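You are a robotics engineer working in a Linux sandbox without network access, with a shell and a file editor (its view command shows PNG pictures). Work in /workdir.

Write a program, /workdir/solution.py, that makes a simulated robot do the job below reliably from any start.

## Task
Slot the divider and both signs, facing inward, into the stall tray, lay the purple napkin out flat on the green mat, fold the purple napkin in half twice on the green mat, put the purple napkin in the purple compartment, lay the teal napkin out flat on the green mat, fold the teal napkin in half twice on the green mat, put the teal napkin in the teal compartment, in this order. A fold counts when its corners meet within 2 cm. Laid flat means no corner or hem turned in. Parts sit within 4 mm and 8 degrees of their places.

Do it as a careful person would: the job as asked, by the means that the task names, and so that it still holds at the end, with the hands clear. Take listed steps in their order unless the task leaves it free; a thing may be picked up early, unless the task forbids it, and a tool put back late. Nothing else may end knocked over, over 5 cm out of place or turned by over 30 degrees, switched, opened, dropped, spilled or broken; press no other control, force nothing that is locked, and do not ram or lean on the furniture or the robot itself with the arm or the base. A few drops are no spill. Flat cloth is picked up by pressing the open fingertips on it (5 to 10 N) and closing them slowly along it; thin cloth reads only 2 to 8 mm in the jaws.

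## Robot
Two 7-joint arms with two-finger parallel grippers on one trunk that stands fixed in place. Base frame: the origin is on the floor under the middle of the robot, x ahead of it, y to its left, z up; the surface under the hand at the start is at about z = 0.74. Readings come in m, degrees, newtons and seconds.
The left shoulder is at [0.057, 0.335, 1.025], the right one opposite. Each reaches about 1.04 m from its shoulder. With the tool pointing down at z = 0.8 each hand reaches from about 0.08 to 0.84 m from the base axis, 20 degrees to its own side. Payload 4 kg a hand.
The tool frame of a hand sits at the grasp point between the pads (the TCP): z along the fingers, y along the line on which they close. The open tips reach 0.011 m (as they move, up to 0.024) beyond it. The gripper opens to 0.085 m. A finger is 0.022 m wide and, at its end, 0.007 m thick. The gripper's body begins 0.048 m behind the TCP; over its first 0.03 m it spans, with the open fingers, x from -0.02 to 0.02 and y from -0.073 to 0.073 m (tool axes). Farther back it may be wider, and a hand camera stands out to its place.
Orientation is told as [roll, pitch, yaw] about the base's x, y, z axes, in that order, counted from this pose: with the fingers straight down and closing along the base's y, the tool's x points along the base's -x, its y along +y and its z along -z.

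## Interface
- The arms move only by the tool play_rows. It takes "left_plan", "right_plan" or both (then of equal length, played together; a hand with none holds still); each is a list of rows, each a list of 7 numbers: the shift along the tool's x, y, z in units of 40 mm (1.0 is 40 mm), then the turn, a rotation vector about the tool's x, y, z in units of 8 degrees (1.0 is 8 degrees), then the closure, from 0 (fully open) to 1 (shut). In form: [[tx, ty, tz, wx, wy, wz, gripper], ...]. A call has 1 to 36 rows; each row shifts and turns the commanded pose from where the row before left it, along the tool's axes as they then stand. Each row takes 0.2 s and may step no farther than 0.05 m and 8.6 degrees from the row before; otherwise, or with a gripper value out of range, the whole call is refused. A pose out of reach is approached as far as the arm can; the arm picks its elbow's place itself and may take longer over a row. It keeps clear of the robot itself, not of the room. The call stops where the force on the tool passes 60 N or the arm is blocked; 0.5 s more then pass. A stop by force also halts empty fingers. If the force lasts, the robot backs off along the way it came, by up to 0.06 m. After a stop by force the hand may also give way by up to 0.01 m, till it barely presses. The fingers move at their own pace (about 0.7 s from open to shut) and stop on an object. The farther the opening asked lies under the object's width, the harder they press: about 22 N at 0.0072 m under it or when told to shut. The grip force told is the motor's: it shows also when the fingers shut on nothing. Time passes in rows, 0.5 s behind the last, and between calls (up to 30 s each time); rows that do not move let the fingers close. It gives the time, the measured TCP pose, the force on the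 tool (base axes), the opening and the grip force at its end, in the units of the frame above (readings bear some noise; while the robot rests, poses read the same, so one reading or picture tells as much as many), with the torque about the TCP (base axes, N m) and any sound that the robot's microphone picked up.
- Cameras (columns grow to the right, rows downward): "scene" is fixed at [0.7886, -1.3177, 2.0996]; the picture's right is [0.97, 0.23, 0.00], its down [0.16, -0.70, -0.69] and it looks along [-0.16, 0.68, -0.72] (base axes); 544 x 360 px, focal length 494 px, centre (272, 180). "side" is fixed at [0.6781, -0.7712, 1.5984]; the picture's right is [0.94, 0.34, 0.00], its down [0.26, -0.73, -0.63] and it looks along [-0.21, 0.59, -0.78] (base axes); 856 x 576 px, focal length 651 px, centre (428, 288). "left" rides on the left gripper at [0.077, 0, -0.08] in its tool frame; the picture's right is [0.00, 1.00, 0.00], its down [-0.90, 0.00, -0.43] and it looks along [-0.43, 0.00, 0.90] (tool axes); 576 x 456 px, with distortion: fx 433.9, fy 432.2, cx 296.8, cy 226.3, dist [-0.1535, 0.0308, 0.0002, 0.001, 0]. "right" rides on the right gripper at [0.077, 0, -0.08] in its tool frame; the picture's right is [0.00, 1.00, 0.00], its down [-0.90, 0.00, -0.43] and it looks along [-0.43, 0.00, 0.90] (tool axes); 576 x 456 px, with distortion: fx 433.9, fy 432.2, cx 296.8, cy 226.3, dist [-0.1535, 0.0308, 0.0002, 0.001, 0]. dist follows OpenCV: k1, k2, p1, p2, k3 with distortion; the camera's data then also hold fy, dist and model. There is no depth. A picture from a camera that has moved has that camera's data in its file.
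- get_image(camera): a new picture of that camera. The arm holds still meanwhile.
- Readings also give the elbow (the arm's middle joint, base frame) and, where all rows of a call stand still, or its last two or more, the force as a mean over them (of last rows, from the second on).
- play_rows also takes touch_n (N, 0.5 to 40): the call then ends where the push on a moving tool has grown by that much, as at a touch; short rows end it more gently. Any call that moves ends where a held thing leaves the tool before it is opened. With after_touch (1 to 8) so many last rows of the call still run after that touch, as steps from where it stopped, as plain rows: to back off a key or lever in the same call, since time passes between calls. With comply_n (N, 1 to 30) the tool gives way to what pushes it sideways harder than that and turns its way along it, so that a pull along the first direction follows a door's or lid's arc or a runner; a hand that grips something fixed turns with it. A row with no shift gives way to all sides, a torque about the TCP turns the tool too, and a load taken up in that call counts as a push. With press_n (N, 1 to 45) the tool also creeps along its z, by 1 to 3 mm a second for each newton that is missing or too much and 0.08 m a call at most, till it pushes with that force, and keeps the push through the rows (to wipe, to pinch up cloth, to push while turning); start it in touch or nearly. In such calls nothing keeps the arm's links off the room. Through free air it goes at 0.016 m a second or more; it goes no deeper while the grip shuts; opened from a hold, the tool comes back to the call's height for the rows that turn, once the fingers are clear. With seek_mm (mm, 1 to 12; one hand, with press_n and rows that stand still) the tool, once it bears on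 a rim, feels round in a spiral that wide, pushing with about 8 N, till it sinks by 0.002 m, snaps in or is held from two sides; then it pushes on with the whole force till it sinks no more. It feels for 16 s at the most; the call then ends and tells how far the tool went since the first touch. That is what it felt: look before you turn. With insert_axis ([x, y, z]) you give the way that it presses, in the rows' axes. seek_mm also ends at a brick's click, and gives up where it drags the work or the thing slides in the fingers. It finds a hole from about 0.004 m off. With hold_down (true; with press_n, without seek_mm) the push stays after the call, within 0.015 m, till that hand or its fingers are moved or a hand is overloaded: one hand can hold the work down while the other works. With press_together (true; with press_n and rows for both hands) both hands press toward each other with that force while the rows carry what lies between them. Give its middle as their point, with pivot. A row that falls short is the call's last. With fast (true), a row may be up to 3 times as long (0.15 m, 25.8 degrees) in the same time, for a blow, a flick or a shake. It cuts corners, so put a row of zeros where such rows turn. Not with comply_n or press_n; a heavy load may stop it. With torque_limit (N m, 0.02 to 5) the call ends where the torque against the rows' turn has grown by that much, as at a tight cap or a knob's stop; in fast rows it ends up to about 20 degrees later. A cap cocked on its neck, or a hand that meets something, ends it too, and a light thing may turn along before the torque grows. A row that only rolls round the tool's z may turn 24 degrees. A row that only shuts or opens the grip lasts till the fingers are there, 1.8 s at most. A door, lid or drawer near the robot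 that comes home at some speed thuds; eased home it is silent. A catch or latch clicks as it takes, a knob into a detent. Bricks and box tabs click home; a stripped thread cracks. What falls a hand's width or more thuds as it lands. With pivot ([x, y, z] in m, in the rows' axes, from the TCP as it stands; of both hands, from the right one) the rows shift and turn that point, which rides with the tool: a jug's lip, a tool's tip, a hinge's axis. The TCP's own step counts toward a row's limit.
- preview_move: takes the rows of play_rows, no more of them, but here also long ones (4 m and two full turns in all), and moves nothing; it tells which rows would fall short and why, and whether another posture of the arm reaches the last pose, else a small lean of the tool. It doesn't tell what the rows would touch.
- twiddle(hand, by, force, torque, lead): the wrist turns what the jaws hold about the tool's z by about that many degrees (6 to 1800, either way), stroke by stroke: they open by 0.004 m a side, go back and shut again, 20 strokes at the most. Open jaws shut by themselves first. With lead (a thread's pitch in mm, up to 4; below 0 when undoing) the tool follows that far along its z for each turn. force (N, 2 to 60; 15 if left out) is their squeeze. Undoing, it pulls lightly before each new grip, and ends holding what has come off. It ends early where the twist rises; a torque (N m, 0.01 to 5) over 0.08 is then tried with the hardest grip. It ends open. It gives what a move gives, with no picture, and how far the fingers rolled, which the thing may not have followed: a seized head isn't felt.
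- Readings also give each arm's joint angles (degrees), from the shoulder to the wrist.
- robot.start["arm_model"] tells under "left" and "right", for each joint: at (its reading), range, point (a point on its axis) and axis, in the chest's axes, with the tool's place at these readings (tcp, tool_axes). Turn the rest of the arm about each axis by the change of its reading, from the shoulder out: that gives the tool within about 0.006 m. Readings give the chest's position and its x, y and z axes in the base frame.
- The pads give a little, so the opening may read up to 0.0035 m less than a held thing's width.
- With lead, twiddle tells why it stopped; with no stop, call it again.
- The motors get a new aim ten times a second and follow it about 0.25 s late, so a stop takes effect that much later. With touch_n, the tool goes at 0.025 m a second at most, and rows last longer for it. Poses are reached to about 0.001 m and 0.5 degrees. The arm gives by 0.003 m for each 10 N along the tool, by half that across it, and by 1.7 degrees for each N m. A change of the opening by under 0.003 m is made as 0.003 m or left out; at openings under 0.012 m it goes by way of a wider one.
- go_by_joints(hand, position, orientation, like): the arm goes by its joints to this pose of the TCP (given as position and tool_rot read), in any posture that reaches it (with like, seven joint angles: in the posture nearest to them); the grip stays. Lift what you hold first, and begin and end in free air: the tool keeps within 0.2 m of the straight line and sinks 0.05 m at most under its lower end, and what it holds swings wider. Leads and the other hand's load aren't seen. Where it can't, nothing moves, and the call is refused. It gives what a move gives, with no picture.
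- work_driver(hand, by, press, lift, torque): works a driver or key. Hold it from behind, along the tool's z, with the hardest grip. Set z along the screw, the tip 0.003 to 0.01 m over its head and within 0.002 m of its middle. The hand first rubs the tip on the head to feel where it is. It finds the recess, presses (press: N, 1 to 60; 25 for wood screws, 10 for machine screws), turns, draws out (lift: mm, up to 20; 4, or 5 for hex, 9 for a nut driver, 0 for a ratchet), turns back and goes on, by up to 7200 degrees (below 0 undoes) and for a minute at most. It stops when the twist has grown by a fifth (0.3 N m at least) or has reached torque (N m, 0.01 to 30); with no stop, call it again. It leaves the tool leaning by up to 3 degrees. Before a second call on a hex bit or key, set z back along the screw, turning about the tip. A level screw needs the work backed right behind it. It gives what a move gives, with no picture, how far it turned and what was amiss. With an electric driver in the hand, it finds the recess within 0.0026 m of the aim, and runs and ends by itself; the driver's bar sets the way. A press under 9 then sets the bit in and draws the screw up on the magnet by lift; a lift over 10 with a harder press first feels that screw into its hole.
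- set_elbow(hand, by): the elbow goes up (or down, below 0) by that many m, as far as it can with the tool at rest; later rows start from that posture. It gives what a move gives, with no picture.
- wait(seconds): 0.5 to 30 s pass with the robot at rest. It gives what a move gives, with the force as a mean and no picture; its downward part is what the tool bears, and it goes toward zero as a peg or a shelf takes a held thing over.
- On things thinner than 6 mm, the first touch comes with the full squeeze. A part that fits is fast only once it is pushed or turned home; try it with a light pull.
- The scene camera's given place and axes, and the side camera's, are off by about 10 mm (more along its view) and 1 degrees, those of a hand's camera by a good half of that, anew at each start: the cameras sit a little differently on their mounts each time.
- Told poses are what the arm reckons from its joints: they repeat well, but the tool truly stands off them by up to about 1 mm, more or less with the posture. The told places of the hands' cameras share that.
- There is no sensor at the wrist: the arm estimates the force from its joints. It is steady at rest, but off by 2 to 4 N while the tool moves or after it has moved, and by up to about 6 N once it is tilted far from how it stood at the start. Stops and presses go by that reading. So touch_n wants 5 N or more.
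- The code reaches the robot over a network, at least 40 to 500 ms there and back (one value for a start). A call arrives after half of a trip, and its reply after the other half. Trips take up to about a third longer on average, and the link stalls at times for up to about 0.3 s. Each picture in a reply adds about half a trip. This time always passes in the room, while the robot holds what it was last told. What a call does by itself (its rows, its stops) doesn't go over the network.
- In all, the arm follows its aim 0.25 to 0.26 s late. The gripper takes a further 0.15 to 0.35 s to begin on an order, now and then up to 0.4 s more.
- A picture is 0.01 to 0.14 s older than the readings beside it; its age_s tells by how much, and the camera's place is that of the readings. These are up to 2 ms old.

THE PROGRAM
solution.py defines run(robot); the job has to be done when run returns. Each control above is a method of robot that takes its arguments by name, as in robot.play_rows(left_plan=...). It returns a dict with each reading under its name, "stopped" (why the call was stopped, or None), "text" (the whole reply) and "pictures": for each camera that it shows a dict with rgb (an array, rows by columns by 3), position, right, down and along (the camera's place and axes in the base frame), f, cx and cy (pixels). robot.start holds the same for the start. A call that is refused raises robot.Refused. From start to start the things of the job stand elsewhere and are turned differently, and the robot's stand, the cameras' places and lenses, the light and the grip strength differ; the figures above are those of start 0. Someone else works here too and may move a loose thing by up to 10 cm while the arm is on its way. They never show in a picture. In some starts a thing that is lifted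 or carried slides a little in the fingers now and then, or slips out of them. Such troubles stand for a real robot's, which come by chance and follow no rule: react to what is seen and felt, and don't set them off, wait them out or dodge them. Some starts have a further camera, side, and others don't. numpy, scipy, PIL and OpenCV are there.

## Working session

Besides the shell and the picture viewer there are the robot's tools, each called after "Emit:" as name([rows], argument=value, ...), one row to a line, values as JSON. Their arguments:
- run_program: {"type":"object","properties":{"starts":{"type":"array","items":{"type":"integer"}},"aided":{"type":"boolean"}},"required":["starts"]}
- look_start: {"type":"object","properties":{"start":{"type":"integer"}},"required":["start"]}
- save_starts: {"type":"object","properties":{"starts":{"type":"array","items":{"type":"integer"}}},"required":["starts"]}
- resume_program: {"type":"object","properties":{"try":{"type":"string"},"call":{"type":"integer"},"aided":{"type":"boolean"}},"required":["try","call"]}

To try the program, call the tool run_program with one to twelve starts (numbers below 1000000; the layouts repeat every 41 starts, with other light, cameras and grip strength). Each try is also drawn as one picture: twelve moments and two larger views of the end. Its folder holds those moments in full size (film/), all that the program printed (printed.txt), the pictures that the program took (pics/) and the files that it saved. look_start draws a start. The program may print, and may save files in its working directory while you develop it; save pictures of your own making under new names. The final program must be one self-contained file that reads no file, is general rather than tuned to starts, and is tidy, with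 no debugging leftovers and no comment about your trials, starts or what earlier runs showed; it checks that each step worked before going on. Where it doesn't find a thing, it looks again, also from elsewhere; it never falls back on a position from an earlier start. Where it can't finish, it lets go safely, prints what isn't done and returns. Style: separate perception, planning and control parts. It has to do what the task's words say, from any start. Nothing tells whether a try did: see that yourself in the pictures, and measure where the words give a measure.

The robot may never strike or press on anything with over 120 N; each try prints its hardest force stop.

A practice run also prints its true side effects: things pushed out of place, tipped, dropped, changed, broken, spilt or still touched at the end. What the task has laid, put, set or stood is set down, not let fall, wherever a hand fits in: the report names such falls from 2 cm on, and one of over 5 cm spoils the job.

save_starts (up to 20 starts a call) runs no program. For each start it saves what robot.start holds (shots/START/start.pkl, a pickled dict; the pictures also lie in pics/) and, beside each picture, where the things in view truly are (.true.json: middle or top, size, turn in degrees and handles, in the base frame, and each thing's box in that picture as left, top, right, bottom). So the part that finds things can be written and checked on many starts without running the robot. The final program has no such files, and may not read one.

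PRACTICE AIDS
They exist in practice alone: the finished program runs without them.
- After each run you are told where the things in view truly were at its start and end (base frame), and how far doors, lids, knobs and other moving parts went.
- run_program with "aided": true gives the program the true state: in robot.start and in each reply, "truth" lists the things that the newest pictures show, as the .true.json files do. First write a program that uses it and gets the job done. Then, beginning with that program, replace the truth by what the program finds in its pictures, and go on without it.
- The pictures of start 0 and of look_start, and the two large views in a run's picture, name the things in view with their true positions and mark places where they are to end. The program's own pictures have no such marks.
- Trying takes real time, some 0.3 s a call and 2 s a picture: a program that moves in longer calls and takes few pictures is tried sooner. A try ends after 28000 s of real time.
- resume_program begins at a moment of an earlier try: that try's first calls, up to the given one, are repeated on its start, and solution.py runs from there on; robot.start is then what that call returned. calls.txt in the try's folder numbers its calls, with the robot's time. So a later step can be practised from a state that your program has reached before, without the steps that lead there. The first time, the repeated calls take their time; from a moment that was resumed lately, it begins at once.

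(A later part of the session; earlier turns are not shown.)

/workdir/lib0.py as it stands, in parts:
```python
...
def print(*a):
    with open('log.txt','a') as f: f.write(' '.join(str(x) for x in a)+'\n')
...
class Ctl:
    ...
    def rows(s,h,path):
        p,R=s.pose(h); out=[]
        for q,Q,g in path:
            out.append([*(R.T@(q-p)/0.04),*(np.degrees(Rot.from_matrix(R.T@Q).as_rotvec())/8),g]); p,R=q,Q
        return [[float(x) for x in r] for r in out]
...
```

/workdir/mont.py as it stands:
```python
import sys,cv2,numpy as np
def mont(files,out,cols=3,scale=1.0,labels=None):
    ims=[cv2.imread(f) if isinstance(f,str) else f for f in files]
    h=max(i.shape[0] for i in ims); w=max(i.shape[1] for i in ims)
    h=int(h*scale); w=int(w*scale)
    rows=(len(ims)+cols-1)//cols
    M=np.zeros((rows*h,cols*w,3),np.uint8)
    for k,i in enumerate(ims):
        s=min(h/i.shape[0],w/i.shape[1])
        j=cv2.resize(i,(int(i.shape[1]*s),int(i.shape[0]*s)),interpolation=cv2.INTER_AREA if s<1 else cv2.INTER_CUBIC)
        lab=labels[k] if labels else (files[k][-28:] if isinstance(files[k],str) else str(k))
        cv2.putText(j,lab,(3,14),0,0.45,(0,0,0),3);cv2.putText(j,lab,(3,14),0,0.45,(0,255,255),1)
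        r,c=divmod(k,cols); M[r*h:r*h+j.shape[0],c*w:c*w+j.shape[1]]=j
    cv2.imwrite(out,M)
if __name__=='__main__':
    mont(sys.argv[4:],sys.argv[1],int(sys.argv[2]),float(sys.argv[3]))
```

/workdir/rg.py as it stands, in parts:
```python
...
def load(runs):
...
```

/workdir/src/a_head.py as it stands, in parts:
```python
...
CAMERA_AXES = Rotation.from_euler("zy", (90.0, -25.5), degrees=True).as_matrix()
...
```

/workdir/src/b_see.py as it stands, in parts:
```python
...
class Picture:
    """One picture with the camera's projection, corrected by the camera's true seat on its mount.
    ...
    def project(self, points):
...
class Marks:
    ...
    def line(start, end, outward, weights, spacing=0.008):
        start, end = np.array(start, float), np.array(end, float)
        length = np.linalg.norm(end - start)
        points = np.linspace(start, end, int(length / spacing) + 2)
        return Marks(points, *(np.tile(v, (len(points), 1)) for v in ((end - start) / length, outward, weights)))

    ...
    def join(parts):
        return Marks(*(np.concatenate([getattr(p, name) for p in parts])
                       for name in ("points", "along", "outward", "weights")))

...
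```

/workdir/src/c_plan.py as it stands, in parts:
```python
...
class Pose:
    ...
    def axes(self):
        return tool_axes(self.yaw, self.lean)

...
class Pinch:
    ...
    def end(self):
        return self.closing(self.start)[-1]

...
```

```bash
cd /workdir && P=runs/065_start122/pics; python mont.py m1.png 3 0.9 $P/200_right.png $P/219_right.png $P/237_right.png $P/300_right.png $P/309_right.png $P/339_right.png; sed -n '/^# ---- The napkins/,$p' src/b_see.py | head -220; grep -n "^# ----" src/*.py
```

```text
# ---- The napkins ---------------------------------------------------------------------

OPEN_CORNER = (Y - X) / np.sqrt(2)
BORDER_INSET = 0.018
CORNER_COVER = 0.44
DYED_TINT = {"purple": 0.16, "teal": 0.33}
CLOTH_WEIGHTS = {"purple": MORE_PURPLE + 0.3 * BRIGHTER, "teal": BLUER + 0.5 * BRIGHTER}


def cloth_mask(view, colour, tray):
    """Where this napkin lies outside the tray, its print included."""
    green, blue, _ = view.tints()
    if colour == "purple":
        mask = (blue > 0.08) & (green < 0.05)
    else:
        mask = (green > 0.12) & (blue + 0.3 * green > MAT_TINT[1] + 0.3 * MAT_TINT[0] + 0.075)
    in_tray = np.all(np.abs(tray.to_own(view.points)[..., :2]) < np.array(TRAY_SIZE) / 2 + 0.01, axis=-1)
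    return mask & ~in_tray & view.seen


def find_napkin(picture, colour, tray, around, span):
    view = TopView(picture, around, span, 0.004)
    square = (cloth_mask(view, colour, tray), 0.0, (NAPKIN, NAPKIN))
    napkin, score = view.best_match([square], np.arange(-44, 45, 2), 0.015)
    return napkin if score > 0.5 else None


def hem_marks(colour):
    return Marks.outline((NAPKIN, NAPKIN), TABLE, CLOTH_WEIGHTS[colour], spacing=0.005)


def fit_napkin(picture, guess, colour):
    napkin, support = fit_place(picture, lambda _: hem_marks(colour), guess, (0.008, 0.005, 0.004), 0.2)
    return napkin if support >= 15 else None


def lies_flat(picture, colour, napkin):
    """Whether the hems show along the outline of the whole square."""
    return share_seen(picture, hem_marks(colour), napkin, 0.008) > 0.8


def midline_point(picture, colour, napkin, y):
    """The point halfway between the two hems, at this y of a flat napkin."""
    middle = 0.0
    for side in (-1, 1):
        marks = Marks.line([side * NAPKIN / 2, y - 0.03, TABLE], [side * NAPKIN / 2, y + 0.015, TABLE], side * X,
                           CLOTH_WEIGHTS[colour], 0.003)
        hem = sight(picture, marks, napkin.to_base, 0.007, 0.2)
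        if len(hem.scale) >= 5:
            middle -= side * np.median(hem.misfit(napkin.to_base) / hem.scale) / 2
    return napkin.at(middle, y)


def disc(radius):
    return (np.hypot(*np.mgrid[-radius:radius + 1, -radius:radius + 1]) < radius + 0.3).astype(np.uint8)


def largest_patch(mask):
    _, labels, stats, _ = cv2.connectedComponentsWithStats(mask.astype(np.uint8), connectivity=4)
    return labels == 1 + np.argmax(np.r_[stats[1:, cv2.CC_STAT_AREA], 0])


class Packet:
    """The outline of a folded napkin, measured in the frame of `place`."""

    def __init__(self, view, mask):
        mask = cv2.morphologyEx(mask.astype(np.uint8), cv2.MORPH_OPEN, np.ones((5, 5), np.uint8))
        outlines, _ = cv2.findContours(mask, cv2.RETR_EXTERNAL, cv2.CHAIN_APPROX_NONE)
        if not outlines:
            raise Trouble("the napkin is not to be seen")
        self.mask = cv2.drawContours(np.zeros_like(mask), [max(outlines, key=cv2.contourArea)], 0, 1, -1) > 0
        self.view, self.place = view, view.place
        self.area = self.mask.sum() * view.cell ** 2
        self.whole = bool(view.seen[cv2.dilate(self.mask.astype(np.uint8), np.ones((5, 5), np.uint8)) > 0].all())
        self.middle = view.points[self.mask].mean(axis=0)

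    @property
    def extent(self):
        low, high = np.percentile(self.place.to_own(self.view.points[self.mask])[:, :2], (2, 98), axis=0)
        return (high - low) / 0.96

    def span_x(self, y, half=0.012):
        """Near and far end of the cloth along the line at this y."""
        return self._span(self.mask.T, self.view.ys, self.view.xs, y, half)

    def span_y(self, x, half=0.012):
        return self._span(self.mask, self.view.xs, self.view.ys, x, half)

    def corners(self):
        """The loose corners that show: the top layer's, by its printed border, and those that stick out below it."""
        mask, grid = self.mask.astype(np.uint8), self.place.to_own(self.view.points)
        outward = grid @ OPEN_CORNER

        def tip(region):
            return grid[region][np.argsort(outward[region])[-3:]].mean(axis=0)

        corners = [tip(self.mask)]
        bright = self.view.log @ BRIGHTER
        border = cv2.morphologyEx(bright.astype(np.float32), cv2.MORPH_BLACKHAT, np.ones((7, 7), np.uint8)) > 0.1
        inner = largest_patch(cv2.erode(mask, disc(3)) & ~cv2.dilate(border.astype(np.uint8), disc(1)))
        if inner.any() and (corners[0] - tip(inner)) @ OPEN_CORNER > 0.01:
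            corners.append(tip(inner) + BORDER_INSET * OPEN_CORNER)

        cover = cv2.filter2D(cv2.GaussianBlur(mask.astype(np.float32), (0, 0), 1.0), -1, disc(6) / disc(6).sum())
        rim = self.mask & (cv2.erode(mask, disc(1)) == 0) & (outward > outward[self.mask].max() - 0.02)
        cover[~rim] = 1.0
        corners += list(grid[(cover < CORNER_COVER) & (cover == cv2.erode(cover, disc(3)))])
        return np.array(corners)

    def corner_spread(self):
        corners = self.corners()
        return float(np.linalg.norm(corners[:, None] - corners, axis=2).max())

    def _span(self, mask, lines, steps, at, half):
        rows = mask[(np.abs(lines - at) <= half) & mask.any(axis=1)]
        if not len(rows):
            raise Trouble("the napkin is not where its outline should be")
        return (float(np.median(steps[rows.argmax(axis=1)])) - self.view.cell / 2,
                float(np.median(steps[::-1][rows[:, ::-1].argmax(axis=1)])) + self.view.cell / 2)


def packet_on_mat(picture, colour, tray, around):
    """A folded napkin, in a frame at its middle whose y runs along its long hems."""
    def outline(place):
        view = TopView(picture, place, (0.36, 0.44), 0.001, TABLE + 0.001)
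        return Packet(view, cloth_mask(view, colour, tray))

    packet = outline(around)
    packet = outline(Place(*packet.middle[:2], around.yaw))
    base = 0.32 * np.ptp(packet.span_y(0.0))
    slope = (packet.span_x(-base)[0] - packet.span_x(base)[0]) / (2 * base)
    return outline(Place(*packet.middle[:2], around.yaw + np.degrees(np.arctan(slope))))


def packet_unmoved(picture, colour, tray, packet):
    view = TopView(picture, packet.place, (0.36, 0.44), 0.001, TABLE + 0.001)
    before = packet.mask & view.seen
    return np.sum(cloth_mask(view, colour, tray) & before) >= 0.8 * before.sum()


def packet_in_tray(picture, colour, tray):
    """A folded napkin on felt of its own hue, from which it differs by being paler."""
    view = TopView(picture, tray.shifted(COMPARTMENT_X[colour]), (0.184, 0.184), 0.001, TRAY_FLOOR + 0.002)
    green, blue, bright = view.tints()
    tint = blue if colour == "purple" else green
    dyed = cv2.erode((view.seen & (tint > DYED_TINT[colour])).astype(np.uint8), np.ones((5, 5), np.uint8)) > 0
    if dyed.sum() < 0.3 * dyed.size:
        raise Trouble(f"the {colour} compartment is not to be seen")
    paleness = bright - 3 * tint
    level = np.mean(np.percentile(paleness[dyed], (12, 75)))
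    pale = cv2.morphologyEx((dyed & (paleness > level)).astype(np.uint8), cv2.MORPH_OPEN, np.ones((2, 2), np.uint8))
    return Packet(view, cv2.morphologyEx(pale, cv2.MORPH_CLOSE, disc(4)))


def rides_up_wall(packet):
    """Whether a napkin in the tray still reaches to the wall over which it has come in."""
    return bool(packet.mask[:, packet.view.ys > TRAY_INSIDE[2] - 0.0015].any())
src/b_see.py:225:# ---- The mat, and the hand cameras' calibration on it --------------------------------
src/b_see.py:304:# ---- The tray and the block ----------------------------------------------------------
src/b_see.py:371:# ---- The divider and the signs -------------------------------------------------------
src/b_see.py:414:# ---- A part that has fallen ----------------------------------------------------------
src/b_see.py:516:# ---- The napkins ---------------------------------------------------------------------
src/c_plan.py:108:# ---- The divider and the signs -------------------------------------------------------
src/c_plan.py:159:# ---- A part that has fallen ----------------------------------------------------------
src/c_plan.py:366:# ---- The napkins ---------------------------------------------------------------------
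src/z_dev.py:2:# ---------------- development hook ----------------
```

View /workdir/m1.png

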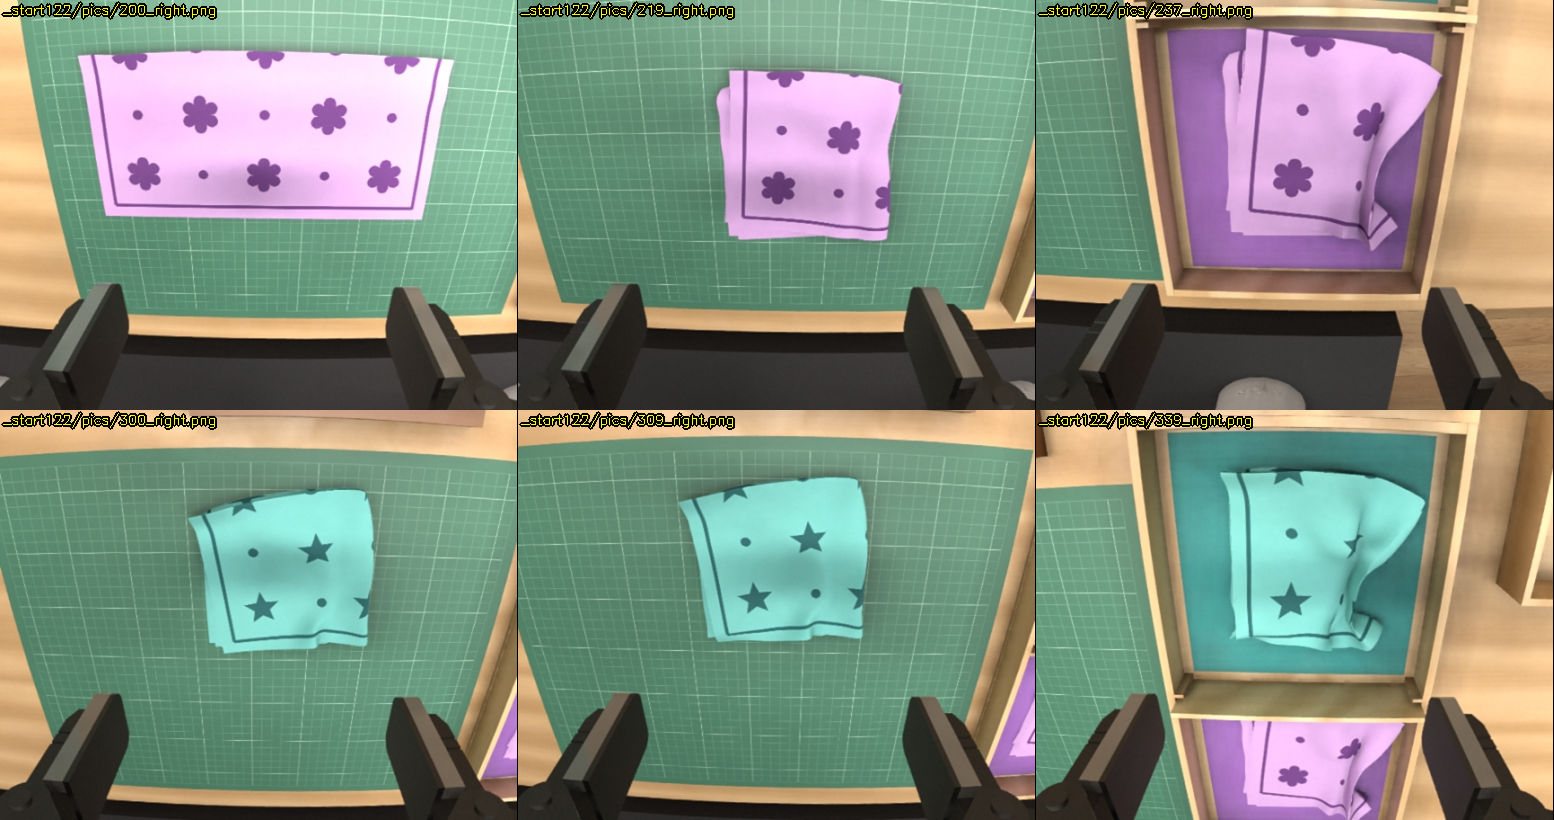

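```bash
cd /workdir; cat > t_sheet.py <<'E'
import sys,glob,json,cv2,numpy as np
# program's own right-hand pictures looking at the mat or the tray during the cloth work
run=sys.argv[1]; rows=[]
for s in sys.argv[2:]:
    fs=sorted(glob.glob(f'runs/{run}_start{s}/pics/*_right.json')); sel=[]
    for f in fs:
        d=json.load(open(f)); 
        if not sel and len(rows)==0 and f==fs[0]: print({k:(v if not isinstance(v,list) or len(v)<6 else '..') for k,v in d.items()})
        break
E
python t_sheet.py 065 127
```

```text
{'position': [0.4027, -0.5492, 1.1403], 'right': [-0.0015, 1.0, 0.0018], 'down': [0.9027, 0.0006, 0.4304], 'along': [0.4304, 0.0023, -0.9027], 'f': 433.9, 'cx': 296.8, 'cy': 226.3, 'fy': 432.2, 'dist': [-0.1535, 0.0308, 0.0002, 0.001, 0], 'model': 'radial', 'age_s': 0.036}
```

```bash
cd /workdir && sed -n '/^# ---- The napkins/,$p' src/c_plan.py; sed -n '/def pinch/,/def set_down/p' src/d_control.py | head -90
```

```text
# ---- The napkins ---------------------------------------------------------------------

DRAG_INSET = 0.01
DRAG_LEAN = 4.0
PINCH_SPREAD = 0.118
FIRST_PINCHES = (0.03, 0.056, 0.085)
CLOTH_RELEASE = 0.014
STOW_INSET = 0.055
STOW_DEPTH = 0.04


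@dataclass(frozen=True)
class Pinch:
    """Open fingertips pressed on cloth, which close along it by `pace` in each row until `gap` is left.

    With `pin`, the hand follows so that the finger on that side stays where it is. A hold that is narrower
    than `all_layers` calls for a deeper bite, which takes in `extra` more of the cloth.
    """
    start: Pose
    force: float
    pace: float = FULL_OPENING
    gap: float = 0.0
    pin: tuple = (0.0, 0.0, 0.0)
    all_layers: float = 0.0
    extra: float = 0.0

    def closing(self, pressed):
        wide = self.start.opening
        openings = [wide] * 3 + list(np.arange(wide - self.pace, self.gap + 0.003, -self.pace)) + [self.gap] * 5
        return [pressed.opened(now).moved(np.array(self.pin) * (wide - before) / 2)
                for before, now in zip(openings, openings[1:])]

    @property
    def end(self):
        return self.closing(self.start)[-1]

    def deeper_bite(self):
        start = Pose.tips_at(self.end.tips * [1, 1, 0] + TABLE * Z + 0.001 * self.pin, self.start.yaw, opening=0.026)
        return replace(self, start=start, extra=self.extra + 0.01)


def fold_place(mat):
    """Where a napkin is laid out: on the mat, as near as may be to the middle between the shoulders."""
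    return mat.shifted(-0.01, -np.clip(mat.y, -0.05, 0.06))


def next_drag(napkin, goal):
    """The next pull at the leading hem, first into the goal's lane and then along it; None once there."""
    x, y, _ = goal.to_own(napkin.at())
    if abs(x) < 0.014 and abs(y) < 0.02 and abs(napkin.yaw - goal.yaw) < 4:
        return None
    if abs(x) > max(0.014, min(0.045, 0.3 * abs(y))):
        lead, yaw = -np.sign(x) * X, 180.0
        end = goal.shifted(np.sign(x) * min(0.022, 0.1 * abs(y)), y)
    else:
        lead, yaw, end = (-Y if y > 0 else Y), 270.0, goal
    hem = lead[:2] * (NAPKIN / 2 - DRAG_INSET)
    return Drag(*(Pose.tips_at(place.at(*hem), place.yaw + yaw, -DRAG_LEAN * place.axes @ lead)
                  for place in (napkin, end)))


def middle_pinches(packet):
    """Across a napkin folded once: a light tuck at its crease, which starts a ridge in both layers, and the hold."""
    near, far = packet.span_x(0.0)
    tuck = packet.place.at(far - 0.021, np.mean(packet.span_y(far - 0.03, 0.008)) + 0.001)
    hold = packet.place.at(near + 0.062, np.mean(packet.span_y(near + 0.038)) + 0.001)
    yaw = packet.place.yaw + 180
    return (Pinch(Pose.tips_at(tuck, yaw, opening=0.03), 12, gap=0.016),
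            Pinch(Pose.tips_at(hold, yaw + 0.6, opening=0.057), 15, pace=0.012))


def crease_pinch(packet):
    """One finger pins a napkin folded twice; the other pushes the second crease up against it."""
    x = packet.span_x(0.03)[0] + STOW_INSET
    opening = STOW_DEPTH + 0.008
    spot = packet.place.at(x, packet.span_y(x)[0] - 0.008 + opening / 2)
    return Pinch(Pose.tips_at(spot, packet.place.yaw + 180, opening=opening), 10, 0.006,
                 pin=packet.place.axes[:, 1], all_layers=0.0018)


def corner_pinch(packet, floor, room=np.inf):
    """Nudges the loose corners together from both sides, within walls that far from the packet's frame."""
    corners = packet.corners() @ turn_about_z(45)
    middle = turn_about_z(45) @ (corners.min(axis=0) + corners.max(axis=0)) / 2 - 0.004 * OPEN_CORNER
    free = np.sqrt(2) * (room - max(-middle[0], middle[1])) - FINGER_WIDTH / 2 - FINGER_THICKNESS
    for angle in range(0, 25, 2):
        spot = packet.place.at(*middle[:2], floor + FINGER_WIDTH / 2 * np.sin(np.radians(angle)))
        lean = -angle * packet.place.axes @ OPEN_CORNER
        start = Pose.tips_at(spot, packet.place.yaw + 135, lean, min(0.06, 2 * free))
        if free > 0.012 and in_reach("right", start):
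            return Pinch(start, 5, 0.008, 0.013)
    return None


def fold_path(pinch, over, way, yaw, lean):
    """From a pinch on the middle line: lift till both halves hang, then lay them down by trailing their hems.

    Gives stages, each as poses and a step; the ramp begins above `over` and runs along `way`.
    """
    hanging = NAPKIN / 2 - pinch.start.opening / 2 + 0.006

    def pose(along, height, leaning=1.0, opening=0.0):
        return Pose.tips_at(over + along * way + height * Z, yaw, leaning * lean, opening)

    return [([pinch.end.raised_to(TABLE + hanging + 0.046)], 0.015),
            ([pose(0.0, hanging + 0.022)] * 3, 0.02),
            ([pose(0.0, hanging + 0.008), pose(0.13, hanging - 0.04), pose(0.24, 0.008)], 0.012),
            ([pose(0.24, 0.008, opening=CLOTH_RELEASE), pose(0.265, 0.012, opening=CLOTH_RELEASE)], 0.007),
            ([pose(0.27, 0.04, 0.5, CLOTH_RELEASE), pose(0.265, 0.13, 0.0, CLOTH_RELEASE)], 0.03)]


def first_fold_paths(pinches, napkin, goal):
    way, across, _ = napkin.axes.T
    return {hand: fold_path(pinch, goal.at(-0.17) + SIDE[hand] * PINCH_SPREAD * across, way, pinch.start.yaw, 22 * way)
            for hand, pinch in pinches.items()}


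def packet_place(mat, tray, colour):
    """Where a napkin is to lie once folded twice: on the mat, as nearly as may be in line with its compartment."""
    return mat.shifted(np.clip(mat.to_own(tray.at(COMPARTMENT_X[colour]))[0] + 0.015, -0.02, 0.09), -0.01)


def second_fold_path(pinch, goal):
    """The packet hangs askew from a single hand, which therefore turns and leans a little against that."""
    return fold_path(pinch, goal.at(-0.01, 0.18), -goal.axes[:, 1], goal.yaw + 177.5, goal.axes @ [6.0, -42.0, 0.0])


def stow_path(pinch, tray, colour):
    """From a pinch by the second crease: draw the packet low over the tray's wall, its loose corners trailing."""
    def pose(y, height, opening=0.0):
        spot = tray.at(COMPARTMENT_X[colour] + STOW_INSET - 0.062, y + pinch.extra, TABLE + height)
        return Pose.tips_at(spot, tray.yaw + 166, tray.axes @ [3.0, -10.0, 0.0], opening)

    down = pose(-0.05, 0.014, CLOTH_RELEASE)
    return [([pose(0.14, 0.062)], 0.012),
            ([pose(0.07, 0.062), pose(0.02, 0.048)], 0.012),
            ([pose(-0.035, 0.034), pose(-0.05, 0.014)], 0.012),
            ([down, down.backed(0.045)], 0.007)]
    def pinch(self, pinches, heights=APPROACH):
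        """Press the fingertips on cloth and close them along it."""
        force = max(pinch.force for pinch in pinches.values())
        self.press_on_table({hand: pinch.start for hand, pinch in pinches.items()}, force, heights)
        self.move({hand: pinch.closing(self.pose(hand)) for hand, pinch in pinches.items()}, press_n=force)

    def pinch_up(self, pinches):
        """The pinches by which all hands hold the cloth a little way up. If one does not, they put it back: None."""
        self.pinch(pinches)
        for _ in range(2):
            again = {hand: pinch.deeper_bite() for hand, pinch in pinches.items()
                     if self.holds(hand) and self.width(hand) < pinch.all_layers}
            if again:
                self.shift(again, 0.006 * Z)
                self.pinch(again, heights=[0.006] * 5 + [0.003])
                pinches = {**pinches, **again}
        if all(map(self.holds, pinches)):
            self.shift(pinches, 0.03 * Z, step=0.015)
            if all(map(self.holds, pinches)):
                return pinches
            self.shift(pinches, -0.023 * Z, step=0.01)
        self.leave_cloth(pinches)
        return None

    def set_down(self, hand):
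```

```bash
cd /workdir && sed -n '/^class Picture/,/^class TopView/p' src/b_see.py | head -60; cat > t_sheet.py <<'E'
from dv import *
import json
run=sys.argv[1]; rows=[]
def load(f):
    d=json.load(open(f)); d['rgb']=cv2.imread(f.replace('.json','.png'))[...,::-1]
    return d
for s in sys.argv[2:]:
    fs=sorted(glob.glob(f'runs/{run}_start{s}/pics/*_right.json')); sel=[]
    for f in fs:
        d=json.load(open(f))
        if d['along'][0]>0.35 and abs(d['along'][1])<0.1 and 0.96<d['position'][2]<1.035: sel.append((os.path.basename(f)[:3],round(d['position'][1],2),round(d['position'][2],3)))
    print(s,sel)
E
python t_sheet.py 065 127 128 132
```

```text
class Picture:
    """One picture with the camera's projection, corrected by the camera's true seat on its mount.

    A hand's camera is placed from that hand's `tcp`, so that what it sees agrees with how the hand is steered.
    """

    def __init__(self, data, mount=np.zeros(6), cast=np.zeros(3), tcp=None):
        self.rgb = np.asarray(data["rgb"], np.float32)
        self.log = (np.log(self.rgb + DARK_LEVEL) - cast).astype(np.float32)
        self.told_axes = np.array([data["right"], data["down"], data["along"]], float).T
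        off_tcp = self.told_axes @ (CAMERA_PLACE @ CAMERA_AXES)
        self.told_place = np.array(data["position"]) if tcp is None else tcp + off_tcp
        self.focal = np.array([data["f"], data.get("fy", data["f"])], float)
        self.centre = np.array([data["cx"], data["cy"]], float)
        self.distortion = np.array(data.get("dist", np.zeros(5)), float)
        self.clear = np.ones(self.rgb.shape[:2], np.uint8)
        self.set_mount(mount)
        if tcp is not None:
            self._hide_fingers()

    def set_mount(self, mount):
        self.place = self.told_place + self.told_axes @ mount[:3]
        self.axes = self.told_axes @ Rotation.from_rotvec(mount[3:]).as_matrix()

    def _hide_fingers(self):
        """Leave out the dark shapes that reach in from the lower border of a hand's picture."""
        value = cv2.GaussianBlur(self.rgb, (0, 0), 1.5).max(axis=2)
        half = len(value) // 2
        dark = (value < 0.42 * np.median(value[:half])).astype(np.uint8)
        dark[:half] = 0
        dark = cv2.morphologyEx(dark, cv2.MORPH_OPEN, np.ones((7, 7), np.uint8))
        _, labels = cv2.connectedComponents(dark)
        fingers = np.isin(labels, labels[-1][labels[-1] > 0]).astype(np.uint8)
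        self.clear = 1 - cv2.dilate(fingers, np.ones((45, 71), np.uint8))

    def hide(self, points, margin=15):
        """Leave out what a body with these corners covers."""
        hull = cv2.convexHull(self.project(points).astype(np.int32))
        cv2.fillConvexPoly(self.clear, hull, 0)
        cv2.polylines(self.clear, [hull], True, 0, 2 * margin)

    def from_tool(self, points):
        """Base-frame places of points that are given in the tool frame of this camera's hand."""
        return (points - CAMERA_PLACE) @ CAMERA_AXES @ self.told_axes.T + self.told_place

    def project(self, points):
        seen = (points - self.place) @ self.axes
        depth = np.maximum(seen[..., 2], 1e-3)
        x, y = seen[..., 0] / depth, seen[..., 1] / depth
        r2 = np.minimum(x * x + y * y, 1.5)
        k1, k2, p1, p2, k3 = self.distortion
        gain = 1 + r2 * (k1 + r2 * (k2 + r2 * k3))
        bent = np.stack([x * gain + 2 * p1 * x * y + p2 * (r2 + 2 * x * x),
                         y * gain + p1 * (r2 + 2 * y * y) + 2 * p2 * x * y], axis=-1)
        return bent * self.focal + self.centre

    def read(self, pixels, with_fingers=False):
        """Log colours at a grid of pixels, and where they are to be trusted."""
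        u, v = pixels[..., 0].astype(np.float32), pixels[..., 1].astype(np.float32)
        clear = np.ones_like(self.clear) if with_fingers else self.clear
127 []
128 []
132 []
```

```bash
cd /workdir && grep -n "def view_pose" -A16 src/c_plan.py; python - <<'E'
import json,glob,os
for f in sorted(glob.glob('/workdir/runs/065_start122/pics/*_right.json'))[-16:]:
    d=json.load(open(f)); print(os.path.basename(f),d['position'],d['along'])
E
```

```text
91:def view_pose(hand, target, distance, yaw, opening=FULL_OPENING):
92-    """Puts the target in the middle of what the fingers leave free of the picture; None if out of reach."""
93-    spot = CAMERA_PLACE + distance * np.array([-0.31, 0.0, 0.95])
94-    homeward = (SHOULDERS[hand] - target) * [1, 1, 0]
95-    for angle in sorted(range(-16, 33, 4), key=abs):
96-        pose = Pose.placing(spot, target, yaw, angle * unit(homeward), opening)
97-        if in_reach(hand, pose):
98-            return pose
99-    return None
100-
101-
102-def search_spots(near):
103-    """Places to look down on, which together cover the table's working area; the nearest first."""
104-    spots = [Place(x, y) for x in (0.42, 0.68) for y in np.arange(-0.5, 0.6, 0.25)]
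105-    return sorted(spots, key=near.distance)
106-
107-
219_right.json [0.475, -0.0443, 1.0337] [-0.4304, -0.002, -0.9026]
222_right.json [0.5136, -0.2633, 1.0629] [-0.0069, -0.43, -0.9028]
224_right.json [0.4691, -0.0645, 1.0339] [-0.4279, -0.0058, -0.9038]
226_right.json [0.4376, -0.1167, 0.8816] [-0.4328, -0.0071, -0.9015]
237_right.json [0.4127, -0.3662, 0.9966] [-0.4294, -0.0043, -0.9031]
265_right.json [0.3897, -0.2245, 1.0106] [-0.002, 0.4253, -0.9051]
268_right.json [0.3896, -0.1938, 0.8829] [0.0033, 0.435, -0.9004]
281_right.json [0.4847, 0.0011, 1.035] [-0.4283, -0.0064, -0.9037]
283_right.json [0.5295, 0.0012, 0.8828] [-0.4342, -0.0018, -0.9008]
300_right.json [0.5853, -0.0436, 1.0334] [-0.4378, -0.0045, -0.8991]
309_right.json [0.5758, -0.0655, 1.0339] [-0.4332, 0.002, -0.9013]
311_right.json [0.5129, -0.2611, 1.0645] [-0.0016, -0.4323, -0.9017]
313_right.json [0.5764, -0.0645, 1.0332] [-0.4348, -0.0029, -0.9005]
315_right.json [0.5496, -0.1109, 0.8817] [-0.4249, -0.0357, -0.9046]
330_right.json [0.6031, -0.3679, 0.9968] [-0.4323, 0.0025, -0.9018]
339_right.json [0.6041, -0.3676, 0.996] [-0.4335, 0.0026, -0.9011]
```

```bash
cd /workdir && cat > t_sheet.py <<'E'
from dv import *
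import json
run=sys.argv[1]; rows=[]
def load(f):
    d=json.load(open(f)); d['rgb']=cv2.imread(f.replace('.json','.png'))[...,::-1]
    return d
def top(d,span,cell,z,dist):
    p=Picture(d); c=p.place+p.axes@(CAMERA_AXES.T@np.array([-0.31,0,0.95]))*dist
    xs=np.arange(-span[0]/2,span[0]/2,cell); ys=np.arange(-span[1]/2,span[1]/2,cell)
    X_,Y_=np.meshgrid(c[0]-xs,c[1]-ys,indexing='ij'); u=p.project(np.stack([X_,Y_,np.full_like(X_,z)],-1)).astype(np.float32)
    im=cv2.remap(np.ascontiguousarray(d['rgb'][...,::-1]),u,None,cv2.INTER_CUBIC)
    cv2.line(im,(4,im.shape[0]-5),(4+int(0.02/cell),im.shape[0]-5),(0,0,255),2); return im
for s in sys.argv[2:]:
    fs=sorted(glob.glob(f'runs/{run}_start{s}/pics/*_right.json')); sel=[]
    for f in fs:
        d=json.load(open(f))
        if d['along'][0]<-0.35 and abs(d['along'][1])<0.1 and 0.97<d['position'][2]<1.05: sel.append(('T' if d['position'][2]<1.015 else 'M',f))
    seq=''.join(k for k,_ in sel); print(s,seq)
    import re
    row=[]
    for m in re.finditer('(M+)(T+)',seq):
        a,b=m.span(1); e=m.end(2)
        row+=[top(load(sel[a][1]),(0.19,0.32),0.001,0.741,0.31),top(load(sel[b-1][1]),(0.19,0.19),0.001,0.742,0.31),top(load(sel[e-1][1]),(0.19,0.19),0.001,0.747,0.27)]
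    row=np.hstack(row); cv2.putText(row,s,(3,14),0,0.5,(0,0,255),2); rows.append(row)
w=max(r.shape[1] for r in rows); cv2.imwrite('sheet.png',np.vstack([np.pad(r,((0,2),(0,w-r.shape[1]),(0,0))) for r in rows]))
E
python t_sheet.py 065 127 128 129 130 131; cp sheet.png sheet1.png; python t_sheet.py 065 132 133 134 135 136 126
```

```text
127 MMMTMMMTT
128 MMMTMMMT
129 MMMTMMMT
130 MMMMMTMMMT
131 MMMTMMMMTT
132 MMMTTMMMTT
133 MMMTTMMMT
134 MMMTMMMT
135 MMMTMMMTT
136 MMMTMMMT
126 MMMTMMMT
```

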